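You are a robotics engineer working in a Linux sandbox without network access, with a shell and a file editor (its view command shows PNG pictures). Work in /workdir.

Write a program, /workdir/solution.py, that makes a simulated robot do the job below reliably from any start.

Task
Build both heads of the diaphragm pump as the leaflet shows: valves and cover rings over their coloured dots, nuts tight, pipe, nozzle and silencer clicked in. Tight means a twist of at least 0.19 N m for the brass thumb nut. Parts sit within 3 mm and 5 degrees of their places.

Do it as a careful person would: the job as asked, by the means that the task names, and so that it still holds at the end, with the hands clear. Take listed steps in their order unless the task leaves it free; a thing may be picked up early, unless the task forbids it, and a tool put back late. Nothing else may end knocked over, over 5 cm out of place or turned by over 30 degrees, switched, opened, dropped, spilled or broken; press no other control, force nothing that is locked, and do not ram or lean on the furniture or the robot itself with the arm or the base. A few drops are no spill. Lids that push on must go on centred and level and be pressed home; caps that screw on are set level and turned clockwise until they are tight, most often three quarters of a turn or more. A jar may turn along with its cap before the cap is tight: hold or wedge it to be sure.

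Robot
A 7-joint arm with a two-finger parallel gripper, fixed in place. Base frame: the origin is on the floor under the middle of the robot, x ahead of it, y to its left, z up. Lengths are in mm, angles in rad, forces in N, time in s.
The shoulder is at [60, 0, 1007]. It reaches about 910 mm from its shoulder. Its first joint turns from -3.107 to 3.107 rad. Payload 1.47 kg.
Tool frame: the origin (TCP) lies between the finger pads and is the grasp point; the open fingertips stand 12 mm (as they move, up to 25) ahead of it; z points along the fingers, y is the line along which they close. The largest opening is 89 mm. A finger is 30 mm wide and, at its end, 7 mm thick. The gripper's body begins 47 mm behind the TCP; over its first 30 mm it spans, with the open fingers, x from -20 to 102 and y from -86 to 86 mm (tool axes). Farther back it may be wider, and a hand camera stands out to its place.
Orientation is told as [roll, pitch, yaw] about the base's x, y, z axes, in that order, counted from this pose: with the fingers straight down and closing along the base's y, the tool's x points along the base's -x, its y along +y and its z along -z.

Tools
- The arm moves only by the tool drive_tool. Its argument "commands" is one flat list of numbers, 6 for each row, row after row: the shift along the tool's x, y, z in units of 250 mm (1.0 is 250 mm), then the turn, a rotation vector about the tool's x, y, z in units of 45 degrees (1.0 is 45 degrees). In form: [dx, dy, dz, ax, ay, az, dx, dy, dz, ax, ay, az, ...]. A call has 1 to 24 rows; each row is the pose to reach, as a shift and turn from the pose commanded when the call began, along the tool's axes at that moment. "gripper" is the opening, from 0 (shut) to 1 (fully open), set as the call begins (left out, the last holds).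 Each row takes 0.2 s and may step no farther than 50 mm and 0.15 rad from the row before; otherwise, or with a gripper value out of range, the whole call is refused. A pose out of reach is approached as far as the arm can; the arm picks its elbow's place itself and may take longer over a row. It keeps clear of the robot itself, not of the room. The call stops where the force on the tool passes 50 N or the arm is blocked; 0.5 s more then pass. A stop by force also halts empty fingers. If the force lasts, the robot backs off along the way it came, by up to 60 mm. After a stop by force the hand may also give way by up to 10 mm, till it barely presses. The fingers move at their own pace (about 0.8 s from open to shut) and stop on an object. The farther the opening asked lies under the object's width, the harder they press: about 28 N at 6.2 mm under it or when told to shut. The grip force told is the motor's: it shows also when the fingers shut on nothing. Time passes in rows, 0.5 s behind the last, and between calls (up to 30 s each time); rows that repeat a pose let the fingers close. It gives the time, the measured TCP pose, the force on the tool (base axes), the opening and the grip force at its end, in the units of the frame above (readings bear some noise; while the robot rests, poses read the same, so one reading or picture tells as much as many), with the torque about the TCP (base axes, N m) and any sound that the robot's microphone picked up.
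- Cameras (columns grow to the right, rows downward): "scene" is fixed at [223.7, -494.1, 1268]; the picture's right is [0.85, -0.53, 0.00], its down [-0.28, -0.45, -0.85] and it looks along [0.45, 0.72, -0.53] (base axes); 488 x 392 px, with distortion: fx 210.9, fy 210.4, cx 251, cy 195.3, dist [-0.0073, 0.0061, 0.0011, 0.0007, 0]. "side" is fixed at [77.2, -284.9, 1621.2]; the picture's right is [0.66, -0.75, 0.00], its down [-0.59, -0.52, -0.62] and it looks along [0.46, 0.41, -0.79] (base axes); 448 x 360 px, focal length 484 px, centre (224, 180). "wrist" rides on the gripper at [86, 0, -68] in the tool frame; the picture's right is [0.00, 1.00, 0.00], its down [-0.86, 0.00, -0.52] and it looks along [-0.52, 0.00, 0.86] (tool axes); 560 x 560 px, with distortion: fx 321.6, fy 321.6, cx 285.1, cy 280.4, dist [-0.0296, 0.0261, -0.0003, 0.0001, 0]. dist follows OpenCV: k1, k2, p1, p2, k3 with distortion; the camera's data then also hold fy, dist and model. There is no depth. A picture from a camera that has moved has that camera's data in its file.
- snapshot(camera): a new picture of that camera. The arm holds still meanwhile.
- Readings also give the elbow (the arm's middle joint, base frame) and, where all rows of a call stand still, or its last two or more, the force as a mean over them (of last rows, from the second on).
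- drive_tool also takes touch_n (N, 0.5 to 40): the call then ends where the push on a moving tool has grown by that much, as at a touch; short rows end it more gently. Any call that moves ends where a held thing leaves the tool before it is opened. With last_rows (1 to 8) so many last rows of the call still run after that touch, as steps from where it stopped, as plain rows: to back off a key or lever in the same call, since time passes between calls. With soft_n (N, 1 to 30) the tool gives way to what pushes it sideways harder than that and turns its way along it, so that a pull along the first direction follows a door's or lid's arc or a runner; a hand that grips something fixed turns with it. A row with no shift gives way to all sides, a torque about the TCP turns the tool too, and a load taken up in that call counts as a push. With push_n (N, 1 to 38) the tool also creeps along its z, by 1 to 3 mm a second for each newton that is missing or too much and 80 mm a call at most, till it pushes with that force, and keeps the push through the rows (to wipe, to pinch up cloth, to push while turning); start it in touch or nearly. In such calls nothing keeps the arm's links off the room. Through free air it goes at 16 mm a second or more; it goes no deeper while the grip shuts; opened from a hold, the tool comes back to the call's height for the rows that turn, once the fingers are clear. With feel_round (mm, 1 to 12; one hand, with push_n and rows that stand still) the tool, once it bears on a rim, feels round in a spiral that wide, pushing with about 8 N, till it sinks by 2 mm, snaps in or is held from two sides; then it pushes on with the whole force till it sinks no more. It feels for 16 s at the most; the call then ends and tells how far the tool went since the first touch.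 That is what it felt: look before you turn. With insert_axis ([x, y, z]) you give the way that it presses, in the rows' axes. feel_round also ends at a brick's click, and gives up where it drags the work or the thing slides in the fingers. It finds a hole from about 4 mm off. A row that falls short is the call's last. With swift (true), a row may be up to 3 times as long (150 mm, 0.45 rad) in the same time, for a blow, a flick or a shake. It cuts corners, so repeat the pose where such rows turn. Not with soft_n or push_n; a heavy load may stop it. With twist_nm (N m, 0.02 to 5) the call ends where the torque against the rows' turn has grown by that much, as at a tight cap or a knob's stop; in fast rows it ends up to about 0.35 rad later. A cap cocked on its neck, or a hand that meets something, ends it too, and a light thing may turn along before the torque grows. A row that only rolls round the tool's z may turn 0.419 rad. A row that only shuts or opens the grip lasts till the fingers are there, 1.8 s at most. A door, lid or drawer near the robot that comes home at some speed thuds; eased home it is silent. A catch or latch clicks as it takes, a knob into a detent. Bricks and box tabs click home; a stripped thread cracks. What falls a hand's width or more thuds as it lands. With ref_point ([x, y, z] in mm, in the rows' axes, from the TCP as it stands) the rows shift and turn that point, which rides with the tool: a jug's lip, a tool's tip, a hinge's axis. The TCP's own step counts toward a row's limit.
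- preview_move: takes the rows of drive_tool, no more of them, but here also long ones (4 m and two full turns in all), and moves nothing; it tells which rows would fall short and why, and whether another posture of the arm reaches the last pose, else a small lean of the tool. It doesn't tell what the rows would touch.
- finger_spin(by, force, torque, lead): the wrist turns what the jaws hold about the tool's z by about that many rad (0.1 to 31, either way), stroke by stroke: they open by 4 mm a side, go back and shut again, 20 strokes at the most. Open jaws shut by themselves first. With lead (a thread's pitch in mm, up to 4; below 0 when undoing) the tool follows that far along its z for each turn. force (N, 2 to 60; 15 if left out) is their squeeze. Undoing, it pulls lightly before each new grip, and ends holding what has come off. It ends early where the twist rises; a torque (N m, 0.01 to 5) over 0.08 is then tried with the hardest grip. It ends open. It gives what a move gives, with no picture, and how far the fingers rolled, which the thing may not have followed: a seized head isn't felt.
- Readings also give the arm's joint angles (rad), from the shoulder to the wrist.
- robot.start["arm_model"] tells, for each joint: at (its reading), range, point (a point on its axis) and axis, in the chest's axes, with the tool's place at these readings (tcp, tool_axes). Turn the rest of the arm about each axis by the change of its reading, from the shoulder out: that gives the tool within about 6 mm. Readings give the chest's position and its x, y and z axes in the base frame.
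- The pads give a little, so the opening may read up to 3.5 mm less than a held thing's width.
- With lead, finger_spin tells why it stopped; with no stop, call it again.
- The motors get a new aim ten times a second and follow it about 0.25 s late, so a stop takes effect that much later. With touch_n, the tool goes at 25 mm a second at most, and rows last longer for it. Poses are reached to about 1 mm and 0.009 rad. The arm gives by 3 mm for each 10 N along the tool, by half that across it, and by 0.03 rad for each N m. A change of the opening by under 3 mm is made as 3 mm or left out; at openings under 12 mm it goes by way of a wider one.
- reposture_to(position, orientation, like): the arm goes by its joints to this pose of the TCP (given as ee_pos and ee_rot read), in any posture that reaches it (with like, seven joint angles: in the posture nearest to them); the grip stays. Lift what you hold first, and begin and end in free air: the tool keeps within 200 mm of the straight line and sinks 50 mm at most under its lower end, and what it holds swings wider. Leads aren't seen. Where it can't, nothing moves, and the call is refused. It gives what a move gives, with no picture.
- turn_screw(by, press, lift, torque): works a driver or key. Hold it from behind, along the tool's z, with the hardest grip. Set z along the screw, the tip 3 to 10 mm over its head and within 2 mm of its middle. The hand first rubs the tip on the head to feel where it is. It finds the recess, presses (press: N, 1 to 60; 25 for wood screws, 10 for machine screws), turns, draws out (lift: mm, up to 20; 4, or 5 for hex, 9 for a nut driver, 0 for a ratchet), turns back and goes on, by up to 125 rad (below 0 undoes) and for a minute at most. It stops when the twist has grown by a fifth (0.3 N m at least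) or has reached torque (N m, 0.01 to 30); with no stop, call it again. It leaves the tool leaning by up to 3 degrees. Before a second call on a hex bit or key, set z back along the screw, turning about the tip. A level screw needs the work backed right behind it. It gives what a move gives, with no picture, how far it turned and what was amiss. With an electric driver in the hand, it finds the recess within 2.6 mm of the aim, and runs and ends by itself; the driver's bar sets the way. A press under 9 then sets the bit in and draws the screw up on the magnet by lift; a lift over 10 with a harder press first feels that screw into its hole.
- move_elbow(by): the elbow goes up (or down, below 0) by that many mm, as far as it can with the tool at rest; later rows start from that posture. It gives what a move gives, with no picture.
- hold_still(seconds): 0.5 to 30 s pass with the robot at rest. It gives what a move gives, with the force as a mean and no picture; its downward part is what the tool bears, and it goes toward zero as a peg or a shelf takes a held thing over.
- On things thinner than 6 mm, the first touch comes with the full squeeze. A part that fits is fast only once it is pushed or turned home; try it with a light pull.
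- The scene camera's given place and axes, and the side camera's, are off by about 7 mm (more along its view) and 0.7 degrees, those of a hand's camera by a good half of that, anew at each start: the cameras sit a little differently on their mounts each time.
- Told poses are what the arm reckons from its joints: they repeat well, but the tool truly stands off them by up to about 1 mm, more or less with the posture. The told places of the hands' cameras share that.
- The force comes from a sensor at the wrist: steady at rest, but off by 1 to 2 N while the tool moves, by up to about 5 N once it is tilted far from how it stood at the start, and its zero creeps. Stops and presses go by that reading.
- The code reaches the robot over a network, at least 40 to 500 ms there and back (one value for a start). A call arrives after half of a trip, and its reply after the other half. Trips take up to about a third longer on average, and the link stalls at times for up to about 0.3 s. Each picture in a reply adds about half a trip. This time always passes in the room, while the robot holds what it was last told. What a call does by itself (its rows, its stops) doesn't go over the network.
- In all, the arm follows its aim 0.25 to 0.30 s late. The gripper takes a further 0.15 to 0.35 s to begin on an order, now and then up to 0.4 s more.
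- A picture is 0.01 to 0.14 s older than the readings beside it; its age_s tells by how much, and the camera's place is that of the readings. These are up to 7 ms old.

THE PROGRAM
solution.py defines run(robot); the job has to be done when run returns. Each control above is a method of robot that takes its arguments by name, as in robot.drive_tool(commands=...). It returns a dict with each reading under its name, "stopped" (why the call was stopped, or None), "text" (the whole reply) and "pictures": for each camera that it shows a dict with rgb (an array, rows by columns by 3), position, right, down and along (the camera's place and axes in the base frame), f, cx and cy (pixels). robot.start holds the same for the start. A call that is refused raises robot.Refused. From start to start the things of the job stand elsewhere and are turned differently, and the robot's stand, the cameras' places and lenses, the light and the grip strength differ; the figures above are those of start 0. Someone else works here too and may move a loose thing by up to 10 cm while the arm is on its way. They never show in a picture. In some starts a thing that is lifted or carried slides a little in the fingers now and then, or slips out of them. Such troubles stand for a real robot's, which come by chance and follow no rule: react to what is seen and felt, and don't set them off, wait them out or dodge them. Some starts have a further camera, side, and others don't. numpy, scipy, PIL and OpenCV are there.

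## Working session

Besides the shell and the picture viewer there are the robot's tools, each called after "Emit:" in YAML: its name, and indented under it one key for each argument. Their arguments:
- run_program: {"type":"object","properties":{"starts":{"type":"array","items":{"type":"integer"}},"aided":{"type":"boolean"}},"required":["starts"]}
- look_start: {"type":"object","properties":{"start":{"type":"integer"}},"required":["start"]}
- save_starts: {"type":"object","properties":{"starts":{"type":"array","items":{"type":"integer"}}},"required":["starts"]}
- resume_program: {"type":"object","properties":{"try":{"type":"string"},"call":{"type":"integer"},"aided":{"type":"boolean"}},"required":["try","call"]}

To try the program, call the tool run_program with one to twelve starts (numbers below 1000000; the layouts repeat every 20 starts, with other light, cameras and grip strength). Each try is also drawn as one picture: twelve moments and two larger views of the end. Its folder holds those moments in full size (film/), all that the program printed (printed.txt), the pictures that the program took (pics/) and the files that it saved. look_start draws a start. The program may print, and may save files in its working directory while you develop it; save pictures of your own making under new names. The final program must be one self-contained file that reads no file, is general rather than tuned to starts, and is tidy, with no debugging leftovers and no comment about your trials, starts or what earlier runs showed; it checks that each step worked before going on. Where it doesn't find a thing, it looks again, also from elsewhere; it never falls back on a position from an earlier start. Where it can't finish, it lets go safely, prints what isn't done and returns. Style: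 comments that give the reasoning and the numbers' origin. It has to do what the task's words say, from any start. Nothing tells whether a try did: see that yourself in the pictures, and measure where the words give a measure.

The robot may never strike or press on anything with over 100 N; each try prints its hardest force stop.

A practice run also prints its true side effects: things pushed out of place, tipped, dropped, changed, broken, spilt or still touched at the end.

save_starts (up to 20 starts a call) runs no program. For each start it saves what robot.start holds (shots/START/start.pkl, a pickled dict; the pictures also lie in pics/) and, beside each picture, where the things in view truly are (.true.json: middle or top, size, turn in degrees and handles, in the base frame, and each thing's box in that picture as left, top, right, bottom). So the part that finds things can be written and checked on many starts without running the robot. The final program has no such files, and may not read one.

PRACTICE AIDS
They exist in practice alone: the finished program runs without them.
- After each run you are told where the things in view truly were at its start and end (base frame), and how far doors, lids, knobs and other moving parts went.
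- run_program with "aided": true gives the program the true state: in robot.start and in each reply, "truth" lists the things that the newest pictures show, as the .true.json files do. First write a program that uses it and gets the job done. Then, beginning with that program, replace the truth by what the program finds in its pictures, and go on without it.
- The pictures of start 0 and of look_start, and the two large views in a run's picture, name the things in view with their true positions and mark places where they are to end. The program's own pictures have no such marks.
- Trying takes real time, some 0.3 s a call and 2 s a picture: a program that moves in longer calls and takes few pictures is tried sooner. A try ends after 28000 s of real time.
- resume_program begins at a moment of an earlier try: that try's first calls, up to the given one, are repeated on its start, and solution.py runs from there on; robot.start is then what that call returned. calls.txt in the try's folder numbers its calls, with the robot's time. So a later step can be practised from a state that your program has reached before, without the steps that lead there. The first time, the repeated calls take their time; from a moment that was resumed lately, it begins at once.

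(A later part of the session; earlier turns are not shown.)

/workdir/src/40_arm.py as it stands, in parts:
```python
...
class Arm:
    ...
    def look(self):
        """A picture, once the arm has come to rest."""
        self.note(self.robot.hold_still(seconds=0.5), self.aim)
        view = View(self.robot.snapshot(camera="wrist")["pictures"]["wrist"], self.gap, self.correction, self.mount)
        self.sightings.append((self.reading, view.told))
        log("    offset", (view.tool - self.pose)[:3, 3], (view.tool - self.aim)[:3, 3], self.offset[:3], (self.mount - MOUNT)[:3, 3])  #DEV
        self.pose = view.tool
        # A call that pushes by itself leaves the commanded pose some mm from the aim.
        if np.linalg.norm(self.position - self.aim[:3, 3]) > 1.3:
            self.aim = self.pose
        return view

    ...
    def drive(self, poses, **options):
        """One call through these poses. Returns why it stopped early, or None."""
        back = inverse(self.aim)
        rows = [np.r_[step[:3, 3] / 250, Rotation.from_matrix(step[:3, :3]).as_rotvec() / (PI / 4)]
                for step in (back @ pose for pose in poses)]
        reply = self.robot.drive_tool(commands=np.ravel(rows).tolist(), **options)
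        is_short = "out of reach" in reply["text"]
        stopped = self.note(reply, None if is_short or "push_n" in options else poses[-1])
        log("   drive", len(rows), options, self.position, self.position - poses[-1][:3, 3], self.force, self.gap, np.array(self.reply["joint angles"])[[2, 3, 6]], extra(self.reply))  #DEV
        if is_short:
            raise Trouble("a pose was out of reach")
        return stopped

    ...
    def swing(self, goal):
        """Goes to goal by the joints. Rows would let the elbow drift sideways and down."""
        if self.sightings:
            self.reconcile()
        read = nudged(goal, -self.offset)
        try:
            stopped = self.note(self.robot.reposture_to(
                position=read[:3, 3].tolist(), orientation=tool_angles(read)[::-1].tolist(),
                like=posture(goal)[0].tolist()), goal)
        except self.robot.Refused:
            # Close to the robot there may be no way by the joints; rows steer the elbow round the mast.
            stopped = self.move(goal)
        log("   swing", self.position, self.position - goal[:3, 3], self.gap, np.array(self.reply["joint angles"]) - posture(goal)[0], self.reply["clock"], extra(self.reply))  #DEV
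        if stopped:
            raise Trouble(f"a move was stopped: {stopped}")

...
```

Emit:
run_program:
  starts: [272,273,274,275,276,277,278,279,280,283,285,287]

```text
start 272: the program ran to its end; ended at 1945 s after 966 calls; force stops 0; side effects: none; picture: runs/040_start272/film.png
truly, at the start (base frame, mm): pump crankcase middle [580.0, 37.0, 784.0], turned 78.0 degrees; black diaphragm middle [661.0, 318.0, 736.0], turned -108.0 degrees; cream valve block middle [401.0, -135.0, 732.0], turned 129.0 degrees; green check valve middle [540.0, 430.0, 730.0], turned 128.0 degrees; red check valve middle [497.0, 231.0, 730.0], turned -128.0 degrees; blue head cover middle [623.0, -213.0, 734.0], turned -102.0 degrees; black diaphragm middle [641.0, 257.0, 736.0], turned -108.0 degrees; cream valve block middle [446.0, -241.0, 732.0], turned -69.0 degrees; green check valve middle [704.0, 411.0, 730.0], turned -156.0 degrees; red check valve middle [414.0, 256.0, 730.0], turned -170.0 degrees; silver head cover middle [545.0, -129.0, 734.0], turned -90.0 degrees; brass thumb nut middle [802.0, 308.0, 727.0], turned -3.0 degrees; brass thumb nut middle [496.0, 429.0, 727.0], turned 86.0 degrees; brass thumb nut middle [450.0, 214.0, 727.0], turned 109.0 degrees; brass thumb nut middle [398.0, 306.0, 727.0], turned -163.0 degrees; copper bridge pipe middle [583.0, 255.0, 751.0], turned -108.0 degrees
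truly, at the end (base frame, mm): pump crankcase middle [580.0, 37.0, 784.0], turned 78.0 degrees; black diaphragm middle [640.0, 81.0, 785.0], turned -124.0 degrees; cream valve block middle [617.0, -27.0, 798.0], turned 77.0 degrees; green check valve middle [614.0, -41.0, 811.0], turned -170.0 degrees; red check valve middle [620.0, -13.0, 811.0], turned -169.0 degrees; blue head cover middle [617.0, -27.0, 824.0], turned 78.0 degrees; black diaphragm middle [617.0, -27.0, 785.0], turned -94.0 degrees; cream valve block middle [640.0, 81.0, 798.0], turned -103.0 degrees; green check valve middle [637.0, 67.0, 811.0], turned -145.0 degrees; red check valve middle [643.0, 94.0, 811.0], turned 95.0 degrees; silver head cover middle [640.0, 80.0, 824.0], turned 78.0 degrees; brass thumb nut middle [582.0, -20.0, 845.0], turned 10.0 degrees; brass thumb nut middle [675.0, 73.0, 845.0], turned 33.0 degrees; brass thumb nut middle [652.0, -34.0, 845.0], turned 66.0 degrees; brass thumb nut middle [605.0, 88.0, 845.0], turned 149.0 degrees; copper bridge pipe middle [629.0, 27.0, 852.0], turned -102.0 degrees

start 273: the program ran to its end; ended at 1668 s after 858 calls; force stops 0; side effects: none; picture: runs/040_start273/film.png
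truly, at the start (base frame, mm): pump crankcase middle [534.0, -79.0, 784.0], turned -180.0 degrees; black diaphragm middle [599.0, 235.0, 736.0], turned -84.0 degrees; cream valve block middle [378.0, -223.0, 732.0], turned 60.0 degrees; green check valve middle [355.0, 202.0, 730.0], turned -127.0 degrees; red check valve middle [383.0, -30.0, 730.0], turned -93.0 degrees; blue head cover middle [557.0, -363.0, 734.0], turned -74.0 degrees; black diaphragm middle [606.0, 171.0, 736.0], turned -84.0 degrees; cream valve block middle [433.0, -353.0, 732.0], turned 80.0 degrees; green check valve middle [684.0, 283.0, 730.0], turned 85.0 degrees; red check valve middle [489.0, 144.0, 730.0], turned -86.0 degrees; silver head cover middle [586.0, -248.0, 734.0], turned -110.0 degrees; brass thumb nut middle [483.0, 199.0, 727.0], turned 1.0 degrees; brass thumb nut middle [406.0, 130.0, 727.0], turned 104.0 degrees; brass thumb nut middle [431.0, 208.0, 727.0], turned -1.0 degrees; brass thumb nut middle [396.0, 29.0, 727.0], turned -8.0 degrees; copper bridge pipe middle [553.0, 146.0, 751.0], turned -84.0 degrees
truly, at the end (base frame, mm): pump crankcase middle [534.0, -79.0, 784.0], turned -180.0 degrees; black diaphragm middle [589.0, -29.0, 785.0], turned 174.0 degrees; cream valve block middle [478.0, -30.0, 798.0], turned 0.0 degrees; green check valve middle [482.0, 344.0, 727.0], turned -103.0 degrees; red check valve middle [464.0, -30.0, 811.0], turned 177.0 degrees; blue head cover middle [557.0, -363.0, 734.0], turned -74.0 degrees; black diaphragm middle [479.0, -29.0, 785.0], turned -172.0 degrees; cream valve block middle [589.0, -30.0, 798.0], turned 0.0 degrees; green check valve middle [684.0, 283.0, 730.0], turned 85.0 degrees; red check valve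 middle [576.0, -30.0, 811.0], turned 177.0 degrees; silver head cover middle [586.0, -248.0, 734.0], turned -110.0 degrees; brass thumb nut middle [483.0, 199.0, 727.0], turned 1.0 degrees; brass thumb nut middle [405.0, 130.0, 727.0], turned 104.0 degrees; brass thumb nut middle [431.0, 208.0, 727.0], turned -1.0 degrees; brass thumb nut middle [396.0, 29.0, 727.0], turned -8.0 degrees; copper bridge pipe middle [552.0, 145.0, 751.0], turned -84.0 degrees
Trouble: the part slipped out of the fingers. Looking again.
Trouble: the fingers met something on their way to the green valve. Looking again.
Trouble: the fingers met something on their way to the green valve. Looking again.
Trouble: the fingers met something on their way to the green valve. Looking again.
Trouble: the fingers met something on their way to the green valve. Looking again.
Trouble: the fingers met something on their way to the green valve. Looking again.
Trouble: the fingers met something on their way to the green valve. Looking again.
Not done: the green valve at (-69, 0) on the crankcase.
Not done: the green valve at (41, 0) on the crankcase.
Not done: the blue cover at (-55, 0) on the crankcase.
Not done: the silver cover at (55, 0) on the crankcase.
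Not done: the thumb nut at (-55, -36) on the crankcase.
Not done: the thumb nut at (-55, 36) on the crankcase.
Not done: the thumb nut at (55, -36) on the crankcase.
Not done: the thumb nut at (55, 36) on the crankcase.
Not done: the pipe at (0, 0) on the crankcase.
Not done: the nozzle at (-69, 0) on the crankcase.
Not done: the silencer at (69, 0) on the crankcase.

start 274: the program ran to its end; ended at 2563 s after 1268 calls; force stops 1, the hardest at 50 N; side effects: none; picture: runs/040_start274/film.png
truly, at the start (base frame, mm): pump crankcase middle [553.0, -93.0, 784.0], turned -4.0 degrees; black diaphragm middle [578.0, 207.0, 736.0], turned -90.0 degrees; cream valve block middle [397.0, -78.0, 732.0], turned 177.0 degrees; green check valve middle [429.0, 136.0, 730.0], turned 101.0 degrees; red check valve middle [418.0, 39.0, 730.0], turned 176.0 degrees; blue head cover middle [616.0, -359.0, 734.0], turned -94.0 degrees; black diaphragm middle [578.0, 143.0, 736.0], turned -90.0 degrees; cream valve block middle [367.0, -351.0, 732.0], turned 93.0 degrees; green check valve middle [311.0, -61.0, 730.0], turned 179.0 degrees; red check valve middle [338.0, -206.0, 730.0], turned 45.0 degrees; silver head cover middle [554.0, -268.0, 734.0], turned -97.0 degrees; brass thumb nut middle [395.0, 223.0, 727.0], turned 5.0 degrees; brass thumb nut middle [341.0, 45.0, 727.0], turned -132.0 degrees; brass thumb nut middle [455.0, 83.0, 727.0], turned 20.0 degrees; brass thumb nut middle [361.0, 142.0, 727.0], turned 83.0 degrees; copper bridge pipe middle [523.0, 124.0, 751.0], turned -90.0 degrees
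truly, at the end (base frame, mm): pump crankcase middle [553.0, -93.0, 784.0], turned -4.0 degrees; black diaphragm middle [604.0, -146.0, 785.0], turned 161.0 degrees; cream valve block middle [495.0, -139.0, 798.0], turned 176.0 degrees; green check valve middle [481.0, -138.0, 811.0], turned 75.0 degrees; red check valve middle [509.0, -140.0, 811.0], turned 75.0 degrees; blue head cover middle [495.0, -139.0, 824.0], turned -4.0 degrees; black diaphragm middle [494.0, -139.0, 785.0], turned -176.0 degrees; cream valve block middle [604.0, -147.0, 798.0], turned -5.0 degrees; green check valve middle [590.0, -146.0, 811.0], turned -171.0 degrees; red check valve middle [618.0, -148.0, 811.0], turned -13.0 degrees; silver head cover middle [604.0, -147.0, 824.0], turned -4.0 degrees; brass thumb nut middle [492.0, -174.0, 845.0], turned -54.0 degrees; brass thumb nut middle [601.0, -182.0, 845.0], turned -73.0 degrees; brass thumb nut middle [606.0, -111.0, 845.0], turned -17.0 degrees; brass thumb nut middle [497.0, -104.0, 845.0], turned 35.0 degrees; copper bridge pipe middle [550.0, -143.0, 852.0], turned 176.0 degrees
Trouble: the part slipped out of the fingers. Looking again.
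Trouble: the part slipped out of the fingers. Looking again.
Trouble: the part slipped out of the fingers. Looking again.

start 275: the program ran to its end; ended at 1978 s after 880 calls; force stops 0; side effects: none; picture: runs/040_start275/film.png
truly, at the start (base frame, mm): pump crankcase middle [595.0, -41.0, 784.0], turned -91.0 degrees; black diaphragm middle [618.0, 281.0, 736.0], turned -91.0 degrees; cream valve block middle [403.0, -202.0, 732.0], turned 167.0 degrees; green check valve middle [548.0, 355.0, 730.0], turned 127.0 degrees; red check valve middle [483.0, 102.0, 730.0], turned -7.0 degrees; blue head cover middle [664.0, -336.0, 734.0], turned -79.0 degrees; black diaphragm middle [617.0, 217.0, 736.0], turned -91.0 degrees; cream valve block middle [433.0, -319.0, 732.0], turned 104.0 degrees; green check valve middle [357.0, 67.0, 730.0], turned 38.0 degrees; red check valve middle [687.0, 329.0, 730.0], turned -77.0 degrees; silver head cover middle [590.0, -204.0, 734.0], turned -117.0 degrees; brass thumb nut middle [387.0, 109.0, 727.0], turned -10.0 degrees; brass thumb nut middle [403.0, -1.0, 727.0], turned 101.0 degrees; brass thumb nut middle [484.0, -238.0, 727.0], turned 137.0 degrees; brass thumb nut middle [796.0, 243.0, 727.0], turned 106.0 degrees; copper bridge pipe middle [562.0, 199.0, 751.0], turned -91.0 degrees
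truly, at the end (base frame, mm): pump crankcase middle [595.0, -41.0, 784.0], turned -91.0 degrees; black diaphragm middle [547.0, 15.0, 785.0], turned -114.0 degrees; cream valve block middle [547.0, 15.0, 798.0], turned -90.0 degrees; green check valve middle [547.0, 30.0, 811.0], turned 171.0 degrees; red check valve middle [547.0, 1.0, 811.0], turned -91.0 degrees; blue head cover middle [547.0, 15.0, 824.0], turned -91.0 degrees; black diaphragm middle [544.0, -95.0, 785.0], turned -99.0 degrees; cream valve block middle [544.0, -95.0, 798.0], turned 88.0 degrees; green check valve middle [545.0, -81.0, 811.0], turned 22.0 degrees; red check valve middle [544.0, -109.0, 811.0], turned 165.0 degrees; silver head cover middle [545.0, -95.0, 824.0], turned -91.0 degrees; brass thumb nut middle [509.0, -94.0, 845.0], turned -46.0 degrees; brass thumb nut middle [580.0, -96.0, 845.0], turned 33.0 degrees; brass thumb nut middle [582.0, 14.0, 845.0], turned 153.0 degrees; brass thumb nut middle [511.0, 16.0, 845.0], turned 86.0 degrees; copper bridge pipe middle [546.0, -40.0, 852.0], turned 89.0 degrees

start 276: the program ran to its end; ended at 2535 s after 995 calls; force stops 0; side effects: none; picture: runs/040_start276/film.png
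truly, at the start (base frame, mm): pump crankcase middle [552.0, 10.0, 784.0], turned 162.0 degrees; black diaphragm middle [678.0, 307.0, 736.0], turned -90.0 degrees; cream valve block middle [466.0, -158.0, 732.0], turned -86.0 degrees; green check valve middle [595.0, 371.0, 730.0], turned -6.0 degrees; red check valve middle [483.0, 223.0, 730.0], turned -96.0 degrees; blue head cover middle [552.0, -282.0, 734.0], turned -101.0 degrees; black diaphragm middle [678.0, 243.0, 736.0], turned -90.0 degrees; cream valve block middle [745.0, -68.0, 732.0], turned -16.0 degrees; green check valve middle [528.0, 224.0, 730.0], turned 109.0 degrees; red check valve middle [412.0, 170.0, 730.0], turned -71.0 degrees; silver head cover middle [669.0, -189.0, 734.0], turned -88.0 degrees; brass thumb nut middle [837.0, 309.0, 727.0], turned -78.0 degrees; brass thumb nut middle [751.0, 370.0, 727.0], turned 140.0 degrees; brass thumb nut middle [487.0, 354.0, 727.0], turned 37.0 degrees; brass thumb nut middle [740.0, 20.0, 727.0], turned -180.0 degrees; copper bridge pipe middle [623.0, 224.0, 751.0], turned -90.0 degrees
truly, at the end (base frame, mm): pump crankcase middle [552.0, 10.0, 784.0], turned 162.0 degrees; black diaphragm middle [619.0, 40.0, 785.0], turned -56.0 degrees; cream valve block middle [514.0, 75.0, 798.0], turned -18.0 degrees; green check valve middle [528.0, 70.0, 811.0], turned -33.0 degrees; red check valve middle [606.0, 45.0, 811.0], turned -53.0 degrees; blue head cover middle [619.0, 40.0, 824.0], turned 162.0 degrees; black diaphragm middle [515.0, 75.0, 785.0], turned -25.0 degrees; cream valve block middle [620.0, 40.0, 798.0], turned -19.0 degrees; green check valve middle [633.0, 36.0, 811.0], turned 68.0 degrees; red check valve middle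 [501.0, 79.0, 811.0], turned -23.0 degrees; silver head cover middle [515.0, 75.0, 824.0], turned 162.0 degrees; brass thumb nut middle [630.0, 74.0, 845.0], turned -52.0 degrees; brass thumb nut middle [608.0, 7.0, 845.0], turned 130.0 degrees; brass thumb nut middle [526.0, 108.0, 845.0], turned 5.0 degrees; brass thumb nut middle [504.0, 41.0, 845.0], turned -176.0 degrees; copper bridge pipe middle [567.0, 57.0, 852.0], turned 162.0 degrees
Trouble: the green valve is no longer where it was seen. Looking again.

start 277: the program ran to its end; ended at 2101 s after 882 calls; force stops 0; side effects: none; picture: runs/040_start277/film.png
truly, at the start (base frame, mm): pump crankcase middle [600.0, -100.0, 784.0], turned -90.0 degrees; black diaphragm middle [635.0, 188.0, 736.0], turned -85.0 degrees; cream valve block middle [470.0, 49.0, 732.0], turned 78.0 degrees; green check valve middle [495.0, 164.0, 730.0], turned 69.0 degrees; red check valve middle [399.0, -118.0, 730.0], turned 51.0 degrees; blue head cover middle [538.0, -373.0, 734.0], turned -73.0 degrees; black diaphragm middle [641.0, 124.0, 736.0], turned -85.0 degrees; cream valve block middle [431.0, -246.0, 732.0], turned 174.0 degrees; green check valve middle [492.0, 221.0, 730.0], turned 143.0 degrees; red check valve middle [428.0, 207.0, 730.0], turned 92.0 degrees; silver head cover middle [577.0, -270.0, 734.0], turned -76.0 degrees; brass thumb nut middle [552.0, 256.0, 727.0], turned -17.0 degrees; brass thumb nut middle [628.0, 288.0, 727.0], turned 132.0 degrees; brass thumb nut middle [383.0, -27.0, 727.0], turned -62.0 degrees; brass thumb nut middle [460.0, -141.0, 727.0], turned 44.0 degrees; copper bridge pipe middle [588.0, 100.0, 751.0], turned -85.0 degrees
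truly, at the end (base frame, mm): pump crankcase middle [600.0, -100.0, 784.0], turned -90.0 degrees; black diaphragm middle [550.0, -155.0, 785.0], turned -113.0 degrees; cream valve block middle [550.0, -44.0, 798.0], turned 90.0 degrees; green check valve middle [551.0, -141.0, 811.0], turned 46.0 degrees; red check valve middle [550.0, -59.0, 811.0], turned 97.0 degrees; blue head cover middle [550.0, -45.0, 824.0], turned -90.0 degrees; black diaphragm middle [550.0, -45.0, 785.0], turned -98.0 degrees; cream valve block middle [550.0, -155.0, 798.0], turned -91.0 degrees; green check valve middle [550.0, -31.0, 811.0], turned 23.0 degrees; red check valve middle [550.0, -169.0, 811.0], turned -33.0 degrees; silver head cover middle [551.0, -154.0, 824.0], turned -90.0 degrees; brass thumb nut middle [586.0, -45.0, 845.0], turned -97.0 degrees; brass thumb nut middle [515.0, -155.0, 845.0], turned 76.0 degrees; brass thumb nut middle [515.0, -45.0, 845.0], turned -52.0 degrees; brass thumb nut middle [586.0, -155.0, 845.0], turned 173.0 degrees; copper bridge pipe middle [551.0, -100.0, 852.0], turned 90.0 degrees

start 278: the program ran to its end; ended at 2297 s after 1031 calls; force stops 0; side effects: none; picture: runs/040_start278/film.png
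truly, at the start (base frame, mm): pump crankcase middle [671.0, 311.0, 784.0], turned -46.0 degrees; black diaphragm middle [474.0, 555.0, 736.0], turned -45.0 degrees; cream valve block middle [664.0, 83.0, 732.0], turned -23.0 degrees; green check valve middle [277.0, 439.0, 730.0], turned 127.0 degrees; red check valve middle [577.0, 379.0, 730.0], turned 68.0 degrees; blue head cover middle [794.0, 38.0, 734.0], turned -45.0 degrees; black diaphragm middle [520.0, 510.0, 736.0], turned -45.0 degrees; cream valve block middle [504.0, 222.0, 732.0], turned 61.0 degrees; green check valve middle [431.0, 286.0, 730.0], turned -118.0 degrees; red check valve middle [243.0, 412.0, 730.0], turned -53.0 degrees; silver head cover middle [816.0, 255.0, 734.0], turned -32.0 degrees; brass thumb nut middle [408.0, 346.0, 727.0], turned -57.0 degrees; brass thumb nut middle [292.0, 485.0, 727.0], turned -41.0 degrees; brass thumb nut middle [644.0, 484.0, 727.0], turned -81.0 degrees; brass thumb nut middle [384.0, 567.0, 727.0], turned -122.0 degrees; copper bridge pipe middle [494.0, 457.0, 751.0], turned -45.0 degrees
truly, at the end (base frame, mm): pump crankcase middle [671.0, 311.0, 784.0], turned -46.0 degrees; black diaphragm middle [673.0, 236.0, 785.0], turned -61.0 degrees; cream valve block middle [673.0, 236.0, 798.0], turned -46.0 degrees; green check valve middle [587.0, 326.0, 811.0], turned 10.0 degrees; red check valve middle [607.0, 306.0, 811.0], turned -23.0 degrees; blue head cover middle [598.0, 316.0, 824.0], turned -46.0 degrees; black diaphragm middle [597.0, 316.0, 785.0], turned -50.0 degrees; cream valve block middle [597.0, 316.0, 798.0], turned 135.0 degrees; green check valve middle [664.0, 246.0, 811.0], turned -104.0 degrees; red check valve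 middle [683.0, 226.0, 811.0], turned -168.0 degrees; silver head cover middle [673.0, 236.0, 824.0], turned -46.0 degrees; brass thumb nut middle [648.0, 212.0, 845.0], turned -94.0 degrees; brass thumb nut middle [623.0, 340.0, 845.0], turned -90.0 degrees; brass thumb nut middle [571.0, 291.0, 845.0], turned -93.0 degrees; brass thumb nut middle [699.0, 261.0, 845.0], turned 135.0 degrees; copper bridge pipe middle [636.0, 276.0, 852.0], turned 133.0 degrees
Trouble: the valve block is no longer where it was seen. Looking again.

start 279: the program ran to its end; ended at 1942 s after 895 calls; force stops 0; side effects: none; picture: runs/040_start279/film.png
truly, at the start (base frame, mm): pump crankcase middle [603.0, -78.0, 784.0], turned -88.0 degrees; black diaphragm middle [628.0, 208.0, 736.0], turned -97.0 degrees; cream valve block middle [443.0, -320.0, 732.0], turned -67.0 degrees; green check valve middle [482.0, 88.0, 730.0], turned 163.0 degrees; red check valve middle [388.0, 60.0, 730.0], turned -118.0 degrees; blue head cover middle [580.0, -320.0, 734.0], turned -117.0 degrees; black diaphragm middle [621.0, 144.0, 736.0], turned -97.0 degrees; cream valve block middle [419.0, -134.0, 732.0], turned 23.0 degrees; green check valve middle [484.0, 165.0, 730.0], turned -152.0 degrees; red check valve middle [577.0, 288.0, 730.0], turned -75.0 degrees; silver head cover middle [524.0, -217.0, 734.0], turned -96.0 degrees; brass thumb nut middle [397.0, 282.0, 727.0], turned 32.0 degrees; brass thumb nut middle [411.0, -35.0, 727.0], turned 42.0 degrees; brass thumb nut middle [456.0, 19.0, 727.0], turned 0.0 degrees; brass thumb nut middle [451.0, 239.0, 727.0], turned 25.0 degrees; copper bridge pipe middle [564.0, 132.0, 751.0], turned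 -97.0 degrees
truly, at the end (base frame, mm): pump crankcase middle [603.0, -78.0, 784.0], turned -88.0 degrees; black diaphragm middle [555.0, -135.0, 785.0], turned -125.0 degrees; cream valve block middle [555.0, -134.0, 798.0], turned -88.0 degrees; green check valve middle [551.0, -11.0, 811.0], turned 151.0 degrees; red check valve middle [556.0, -148.0, 811.0], turned -123.0 degrees; blue head cover middle [552.0, -25.0, 824.0], turned -88.0 degrees; black diaphragm middle [552.0, -24.0, 785.0], turned -95.0 degrees; cream valve block middle [552.0, -24.0, 798.0], turned 93.0 degrees; green check valve middle [555.0, -120.0, 811.0], turned 101.0 degrees; red check valve middle [552.0, -39.0, 811.0], turned 149.0 degrees; silver head cover middle [556.0, -134.0, 824.0], turned -88.0 degrees; brass thumb nut middle [520.0, -135.0, 845.0], turned -22.0 degrees; brass thumb nut middle [591.0, -133.0, 845.0], turned 70.0 degrees; brass thumb nut middle [516.0, -25.0, 845.0], turned -139.0 degrees; brass thumb nut middle [587.0, -23.0, 845.0], turned -14.0 degrees; copper bridge pipe middle [553.0, -80.0, 852.0], turned 93.0 degrees

start 280: the program ran to its end; ended at 1918 s after 863 calls; force stops 0; side effects: none; picture: runs/040_start280/film.png
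truly, at the start (base frame, mm): pump crankcase middle [574.0, 88.0, 784.0], turned -117.0 degrees; black diaphragm middle [592.0, 447.0, 736.0], turned -79.0 degrees; cream valve block middle [450.0, -75.0, 732.0], turned -90.0 degrees; green check valve middle [694.0, 314.0, 730.0], turned -173.0 degrees; red check valve middle [681.0, 260.0, 730.0], turned 150.0 degrees; blue head cover middle [630.0, -175.0, 734.0], turned -85.0 degrees; black diaphragm middle [603.0, 384.0, 736.0], turned -79.0 degrees; cream valve block middle [491.0, -172.0, 732.0], turned -17.0 degrees; green check valve middle [386.0, 187.0, 730.0], turned 161.0 degrees; red check valve middle [470.0, 352.0, 730.0], turned 2.0 degrees; silver head cover middle [580.0, -75.0, 734.0], turned -90.0 degrees; brass thumb nut middle [379.0, 10.0, 727.0], turned -87.0 degrees; brass thumb nut middle [495.0, 534.0, 727.0], turned 54.0 degrees; brass thumb nut middle [468.0, 289.0, 727.0], turned 30.0 degrees; brass thumb nut middle [745.0, 449.0, 727.0], turned 21.0 degrees; copper bridge pipe middle [553.0, 355.0, 751.0], turned -79.0 degrees
truly, at the end (base frame, mm): pump crankcase middle [574.0, 88.0, 784.0], turned -117.0 degrees; black diaphragm middle [554.0, 160.0, 785.0], turned -139.0 degrees; cream valve block middle [504.0, 61.0, 798.0], turned -118.0 degrees; green check valve middle [510.0, 73.0, 811.0], turned -152.0 degrees; red check valve middle [498.0, 49.0, 811.0], turned 95.0 degrees; blue head cover middle [553.0, 159.0, 824.0], turned -117.0 degrees; black diaphragm middle [504.0, 61.0, 785.0], turned -109.0 degrees; cream valve block middle [554.0, 159.0, 798.0], turned 64.0 degrees; green check valve middle [560.0, 172.0, 811.0], turned 98.0 degrees; red check valve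 middle [547.0, 147.0, 811.0], turned 30.0 degrees; silver head cover middle [504.0, 61.0, 824.0], turned -118.0 degrees; brass thumb nut middle [472.0, 77.0, 845.0], turned -81.0 degrees; brass thumb nut middle [585.0, 143.0, 845.0], turned 9.0 degrees; brass thumb nut middle [536.0, 45.0, 845.0], turned -14.0 degrees; brass thumb nut middle [522.0, 175.0, 845.0], turned 29.0 degrees; copper bridge pipe middle [528.0, 110.0, 851.0], turned -117.0 degrees

start 283: the program ran to its end; ended at 2330 s after 1114 calls; force stops 0; side effects: none; picture: runs/040_start283/film.png
truly, at the start (base frame, mm): pump crankcase middle [560.0, 13.0, 784.0], turned -90.0 degrees; black diaphragm middle [561.0, 365.0, 736.0], turned -90.0 degrees; cream valve block middle [394.0, 68.0, 732.0], turned 152.0 degrees; green check valve middle [391.0, 228.0, 730.0], turned -106.0 degrees; red check valve middle [433.0, 249.0, 730.0], turned -25.0 degrees; blue head cover middle [470.0, -244.0, 734.0], turned -95.0 degrees; black diaphragm middle [560.0, 301.0, 736.0], turned -90.0 degrees; cream valve block middle [418.0, -133.0, 732.0], turned -72.0 degrees; green check valve middle [640.0, 206.0, 730.0], turned -163.0 degrees; red check valve middle [744.0, 346.0, 730.0], turned 86.0 degrees; silver head cover middle [549.0, -149.0, 734.0], turned -78.0 degrees; brass thumb nut middle [453.0, 158.0, 727.0], turned -122.0 degrees; brass thumb nut middle [541.0, 442.0, 727.0], turned 24.0 degrees; brass thumb nut middle [339.0, 389.0, 727.0], turned -138.0 degrees; brass thumb nut middle [541.0, 166.0, 727.0], turned -79.0 degrees; copper bridge pipe middle [505.0, 282.0, 751.0], turned -90.0 degrees
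truly, at the end (base frame, mm): pump crankcase middle [560.0, 13.0, 784.0], turned -90.0 degrees; black diaphragm middle [509.0, -42.0, 785.0], turned -128.0 degrees; cream valve block middle [509.0, -42.0, 798.0], turned 90.0 degrees; green check valve middle [510.0, -28.0, 811.0], turned -144.0 degrees; red check valve middle [510.0, 54.0, 811.0], turned -55.0 degrees; blue head cover middle [511.0, 68.0, 824.0], turned -90.0 degrees; black diaphragm middle [510.0, 68.0, 785.0], turned -83.0 degrees; cream valve block middle [510.0, 68.0, 798.0], turned -89.0 degrees; green check valve middle [510.0, 82.0, 811.0], turned -34.0 degrees; red check valve middle [509.0, -55.0, 811.0], turned -57.0 degrees; silver head cover middle [509.0, -42.0, 824.0], turned -91.0 degrees; brass thumb nut middle [546.0, 68.0, 845.0], turned 128.0 degrees; brass thumb nut middle [545.0, -42.0, 845.0], turned -44.0 degrees; brass thumb nut middle [475.0, 69.0, 845.0], turned 165.0 degrees; brass thumb nut middle [474.0, -41.0, 845.0], turned 172.0 degrees; copper bridge pipe middle [510.0, 13.0, 852.0], turned -91.0 degrees
Trouble: the part slipped out of the fingers. Looking again.

start 285: the program ran to its end; ended at 1967 s after 867 calls; force stops 1, the hardest at 50 N; side effects: none; picture: runs/040_start285/film.png
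truly, at the start (base frame, mm): pump crankcase middle [600.0, 65.0, 784.0], turned -90.0 degrees; black diaphragm middle [651.0, 381.0, 736.0], turned -92.0 degrees; cream valve block middle [424.0, -47.0, 732.0], turned 142.0 degrees; green check valve middle [502.0, 244.0, 730.0], turned -130.0 degrees; red check valve middle [460.0, 51.0, 730.0], turned -105.0 degrees; blue head cover middle [601.0, -221.0, 734.0], turned -115.0 degrees; black diaphragm middle [649.0, 317.0, 736.0], turned -92.0 degrees; cream valve block middle [450.0, -169.0, 732.0], turned -61.0 degrees; green check valve middle [451.0, 337.0, 730.0], turned 27.0 degrees; red check valve middle [432.0, 104.0, 730.0], turned 113.0 degrees; silver head cover middle [608.0, -114.0, 734.0], turned -107.0 degrees; brass thumb nut middle [525.0, 193.0, 727.0], turned 147.0 degrees; brass thumb nut middle [486.0, 432.0, 727.0], turned 151.0 degrees; brass thumb nut middle [632.0, 464.0, 727.0], turned 151.0 degrees; brass thumb nut middle [404.0, 331.0, 727.0], turned 127.0 degrees; copper bridge pipe middle [594.0, 300.0, 751.0], turned -92.0 degrees
truly, at the end (base frame, mm): pump crankcase middle [600.0, 65.0, 784.0], turned -90.0 degrees; black diaphragm middle [550.0, 10.0, 785.0], turned -112.0 degrees; cream valve block middle [550.0, 10.0, 798.0], turned 89.0 degrees; green check valve middle [550.0, 134.0, 811.0], turned -75.0 degrees; red check valve middle [551.0, -4.0, 811.0], turned -98.0 degrees; blue head cover middle [550.0, 120.0, 824.0], turned -90.0 degrees; black diaphragm middle [550.0, 120.0, 785.0], turned -82.0 degrees; cream valve block middle [550.0, 120.0, 798.0], turned -89.0 degrees; green check valve middle [551.0, 24.0, 811.0], turned 87.0 degrees; red check valve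 middle [550.0, 106.0, 811.0], turned 61.0 degrees; silver head cover middle [551.0, 10.0, 824.0], turned -90.0 degrees; brass thumb nut middle [586.0, 10.0, 845.0], turned 38.0 degrees; brass thumb nut middle [515.0, 10.0, 845.0], turned 95.0 degrees; brass thumb nut middle [585.0, 120.0, 845.0], turned 124.0 degrees; brass thumb nut middle [514.0, 120.0, 845.0], turned 78.0 degrees; copper bridge pipe middle [551.0, 65.0, 852.0], turned -90.0 degrees

start 287: the program ran to its end; ended at 2389 s after 984 calls; force stops 0; side effects: none; picture: runs/040_start287/film.png
truly, at the start (base frame, mm): pump crankcase middle [595.0, 77.0, 784.0], turned -101.0 degrees; black diaphragm middle [631.0, 441.0, 736.0], turned -94.0 degrees; cream valve block middle [443.0, -77.0, 732.0], turned -91.0 degrees; green check valve middle [511.0, 430.0, 730.0], turned 93.0 degrees; red check valve middle [620.0, 519.0, 730.0], turned 35.0 degrees; blue head cover middle [551.0, -152.0, 734.0], turned -82.0 degrees; black diaphragm middle [626.0, 377.0, 736.0], turned -94.0 degrees; cream valve block middle [435.0, -176.0, 732.0], turned 60.0 degrees; green check valve middle [376.0, 97.0, 730.0], turned -81.0 degrees; red check valve middle [431.0, 35.0, 730.0], turned -106.0 degrees; silver head cover middle [580.0, -75.0, 734.0], turned -90.0 degrees; brass thumb nut middle [469.0, 331.0, 727.0], turned 127.0 degrees; brass thumb nut middle [428.0, 123.0, 727.0], turned 58.0 degrees; brass thumb nut middle [579.0, 224.0, 727.0], turned 143.0 degrees; brass thumb nut middle [425.0, -9.0, 727.0], turned 40.0 degrees; copper bridge pipe middle [570.0, 361.0, 751.0], turned -94.0 degrees
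truly, at the end (base frame, mm): pump crankcase middle [595.0, 77.0, 784.0], turned -101.0 degrees; black diaphragm middle [556.0, 141.0, 785.0], turned -124.0 degrees; cream valve block middle [536.0, 33.0, 798.0], turned -101.0 degrees; green check valve middle [538.0, 46.0, 811.0], turned 178.0 degrees; red check valve middle [553.0, 127.0, 811.0], turned 14.0 degrees; blue head cover middle [556.0, 140.0, 824.0], turned -101.0 degrees; black diaphragm middle [536.0, 33.0, 785.0], turned -93.0 degrees; cream valve block middle [555.0, 141.0, 798.0], turned 81.0 degrees; green check valve middle [558.0, 154.0, 811.0], turned -111.0 degrees; red check valve middle [533.0, 19.0, 811.0], turned 157.0 degrees; silver head cover middle [535.0, 33.0, 824.0], turned -100.0 degrees; brass thumb nut middle [591.0, 134.0, 845.0], turned 91.0 degrees; brass thumb nut middle [570.0, 26.0, 845.0], turned -115.0 degrees; brass thumb nut middle [521.0, 147.0, 845.0], turned 70.0 degrees; brass thumb nut middle [501.0, 39.0, 845.0], turned 35.0 degrees; copper bridge pipe middle [546.0, 86.0, 851.0], turned -101.0 degrees
Trouble: the red valve is no longer where it was seen. Looking again.
```

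```bash
cd /workdir; ls runs/040_start273/pics | grep png | tr '\n' ' '; grep -n "" runs/040_start273/calls.txt | sed -n '250,420p' | awk '{printf "%s %s %s | ", $1,$2,$4}' | sed 's/[0-9]*://g; s/reposture_to/rp/g; s/drive_tool/dr/g; s/hold_still/h/g; s/snapshot/SNAP/g'
```

```text
000_scene.png 000_side.png 000_wrist.png 007_wrist.png 010_wrist.png 014_wrist.png 017_wrist.png 021_wrist.png 024_wrist.png 028_wrist.png 031_wrist.png 041_wrist.png 047_wrist.png 053_wrist.png 059_wrist.png 065_wrist.png 075_wrist.png 079_wrist.png 083_wrist.png 101_wrist.png 109_wrist.png 119_wrist.png 123_wrist.png 126_wrist.png 146_wrist.png 158_wrist.png 167_wrist.png 172_wrist.png 175_wrist.png 192_wrist.png 201_wrist.png 210_wrist.png 215_wrist.png 218_wrist.png 237_wrist.png 246_wrist.png 254_wrist.png 258_wrist.png 261_wrist.png 278_wrist.png 285_wrist.png 293_wrist.png 297_wrist.png 300_wrist.png 319_wrist.png 327_wrist.png 335_wrist.png 340_wrist.png 343_wrist.png 356_wrist.png 359_wrist.png 363_wrist.png 366_wrist.png 369_wrist.png 372_wrist.png 375_wrist.png 378_wrist.png 390_wrist.png 397_wrist.png 405_wrist.png 413_wrist.png 421_wrist.png 433_wrist.png 440_wrist.png 448_wrist.png 456_wrist.png 464_wrist.png 476_wrist.png 488_wrist.png 491_wrist.png 495_wrist.png 498_wrist.png 501_wrist.png 504_wrist.png 507_wrist.png 510_wrist.png 521_wrist.png 528_wrist.png 535_wrist.png 544_wrist.png 552_wrist.png 564_wrist.png 576_wrist.png 579_wrist.png 582_wrist.png 585_wrist.png 588_wrist.png 591_wrist.png 595_wrist.png 598_wrist.png 608_wrist.png 616_wrist.png 623_wrist.png 631_wrist.png 639_wrist.png 651_wrist.png 663_wrist.png 666_wrist.png 669_wrist.png 672_wrist.png 675_wrist.png 678_wrist.png 682_wrist.png 685_wrist.png 695_wrist.png 703_wrist.png 710_wrist.png 718_wrist.png 726_wrist.png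 738_wrist.png 750_wrist.png 753_wrist.png 756_wrist.png 759_wrist.png 762_wrist.png 765_wrist.png 768_wrist.png 771_wrist.png 782_wrist.png 789_wrist.png 796_wrist.png 804_wrist.png 812_wrist.png 824_wrist.png 836_wrist.png 839_wrist.png 842_wrist.png 845_wrist.png 848_wrist.png 851_wrist.png 854_wrist.png 857_wrist.png 868_wrist.png 875_wrist.png 882_wrist.png 890_wrist.png 898_wrist.png 910_wrist.png 250 436.0 h | 251 436.3 SNAP | 252 439.5 dr | 253 440.9 dr | 254 442.6 rp | 255 444.3 rp | 256 449.4 dr | 257 450.6 h | 258 450.8 SNAP | 259 452.8 dr | 260 454.5 dr | 261 455.8 h | 262 456.0 SNAP | 263 457.7 dr | 264 458.9 h | 265 459.1 SNAP | 266 460.6 dr | 267 462.0 dr | 268 464.1 rp | 269 465.3 dr | 270 466.3 rp | 271 467.6 dr | 272 468.9 rp | 273 470.1 dr | 274 471.1 rp | 275 472.5 dr | 276 473.6 rp | 277 474.7 dr | 278 475.9 rp | 279 477.1 dr | 280 478.4 rp | 281 480.6 dr | 282 481.8 h | 283 482.1 SNAP | 284 484.1 dr | 285 487.0 dr | 286 490.0 dr | 287 491.4 dr | 288 493.2 dr | 289 494.4 h | 290 494.6 SNAP | 291 498.6 dr | 292 499.7 dr | 293 502.1 rp | 294 503.7 rp | 295 505.2 rp | 296 510.3 dr | 297 511.5 h | 298 511.8 SNAP | 299 513.7 dr | 300 515.5 dr | 301 516.7 h | 302 516.9 SNAP | 303 518.4 dr | 304 519.6 h | 305 519.9 SNAP | 306 521.4 dr | 307 522.7 dr | 308 524.7 rp | 309 526.0 rp | 310 528.2 h | 311 530.4 dr | 312 532.1 dr | 313 533.4 rp | 314 534.7 rp | 315 536.2 dr | 316 539.4 rp | 317 540.6 h | 318 540.8 SNAP | 319 542.6 rp | 320 543.8 h | 321 544.1 SNAP | 322 549.4 rp | 323 550.6 h | 324 550.8 SNAP | 325 552.2 rp | 326 553.5 h | 327 553.7 SNAP | 328 556.8 rp | 329 558.0 h | 330 558.2 SNAP | 331 560.6 rp | 332 561.9 h | 333 562.1 SNAP | 334 564.5 rp | 335 565.7 h | 336 565.9 SNAP | 337 568.3 rp | 338 569.5 h | 339 569.8 SNAP | 340 599.1 dr | 341 600.3 rp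 | 342 601.6 rp | 343 603.2 rp | 344 604.9 rp | 345 606.5 rp | 346 608.0 rp | 347 609.2 rp | 348 612.5 dr | 349 613.7 h | 350 613.9 SNAP | 351 615.6 dr | 352 616.5 dr | 353 618.4 rp | 354 620.1 rp | 355 623.2 dr | 356 624.4 h | 357 624.6 SNAP | 358 626.3 dr | 359 627.2 dr | 360 629.0 rp | 361 630.7 rp | 362 633.8 dr | 363 635.0 h | 364 635.2 SNAP | 365 636.9 dr | 366 637.9 dr | 367 639.3 rp | 368 640.9 rp | 369 642.3 rp | 370 645.8 dr | 371 647.0 h | 372 647.2 SNAP | 373 648.9 dr | 374 649.8 dr | 375 651.1 rp | 376 652.5 rp | 377 653.8 rp | 378 657.0 dr | 379 658.2 h | 380 658.4 SNAP | 381 663.8 dr | 382 664.8 dr | 383 666.7 rp | 384 668.4 rp | 385 670.0 rp | 386 671.7 rp | 387 673.4 rp | 388 675.2 rp | 389 679.3 dr | 390 680.5 h | 391 680.7 SNAP | 392 682.6 dr | 393 683.5 dr | 394 685.4 rp | 395 687.1 rp | 396 691.1 dr | 397 692.4 h | 398 692.6 SNAP | 399 694.5 dr | 400 695.4 dr | 401 697.1 rp | 402 698.8 rp | 403 702.9 dr | 404 704.1 h | 405 704.3 SNAP | 406 706.2 dr | 407 707.2 dr | 408 708.6 rp | 409 710.2 rp | 410 711.6 rp | 411 716.1 dr | 412 717.3 h | 413 717.5 SNAP | 414 719.4 dr | 415 720.4 dr | 416 721.7 rp | 417 722.9 rp | 418 724.2 rp | 419 728.4 dr | 420 729.6 h | 
```

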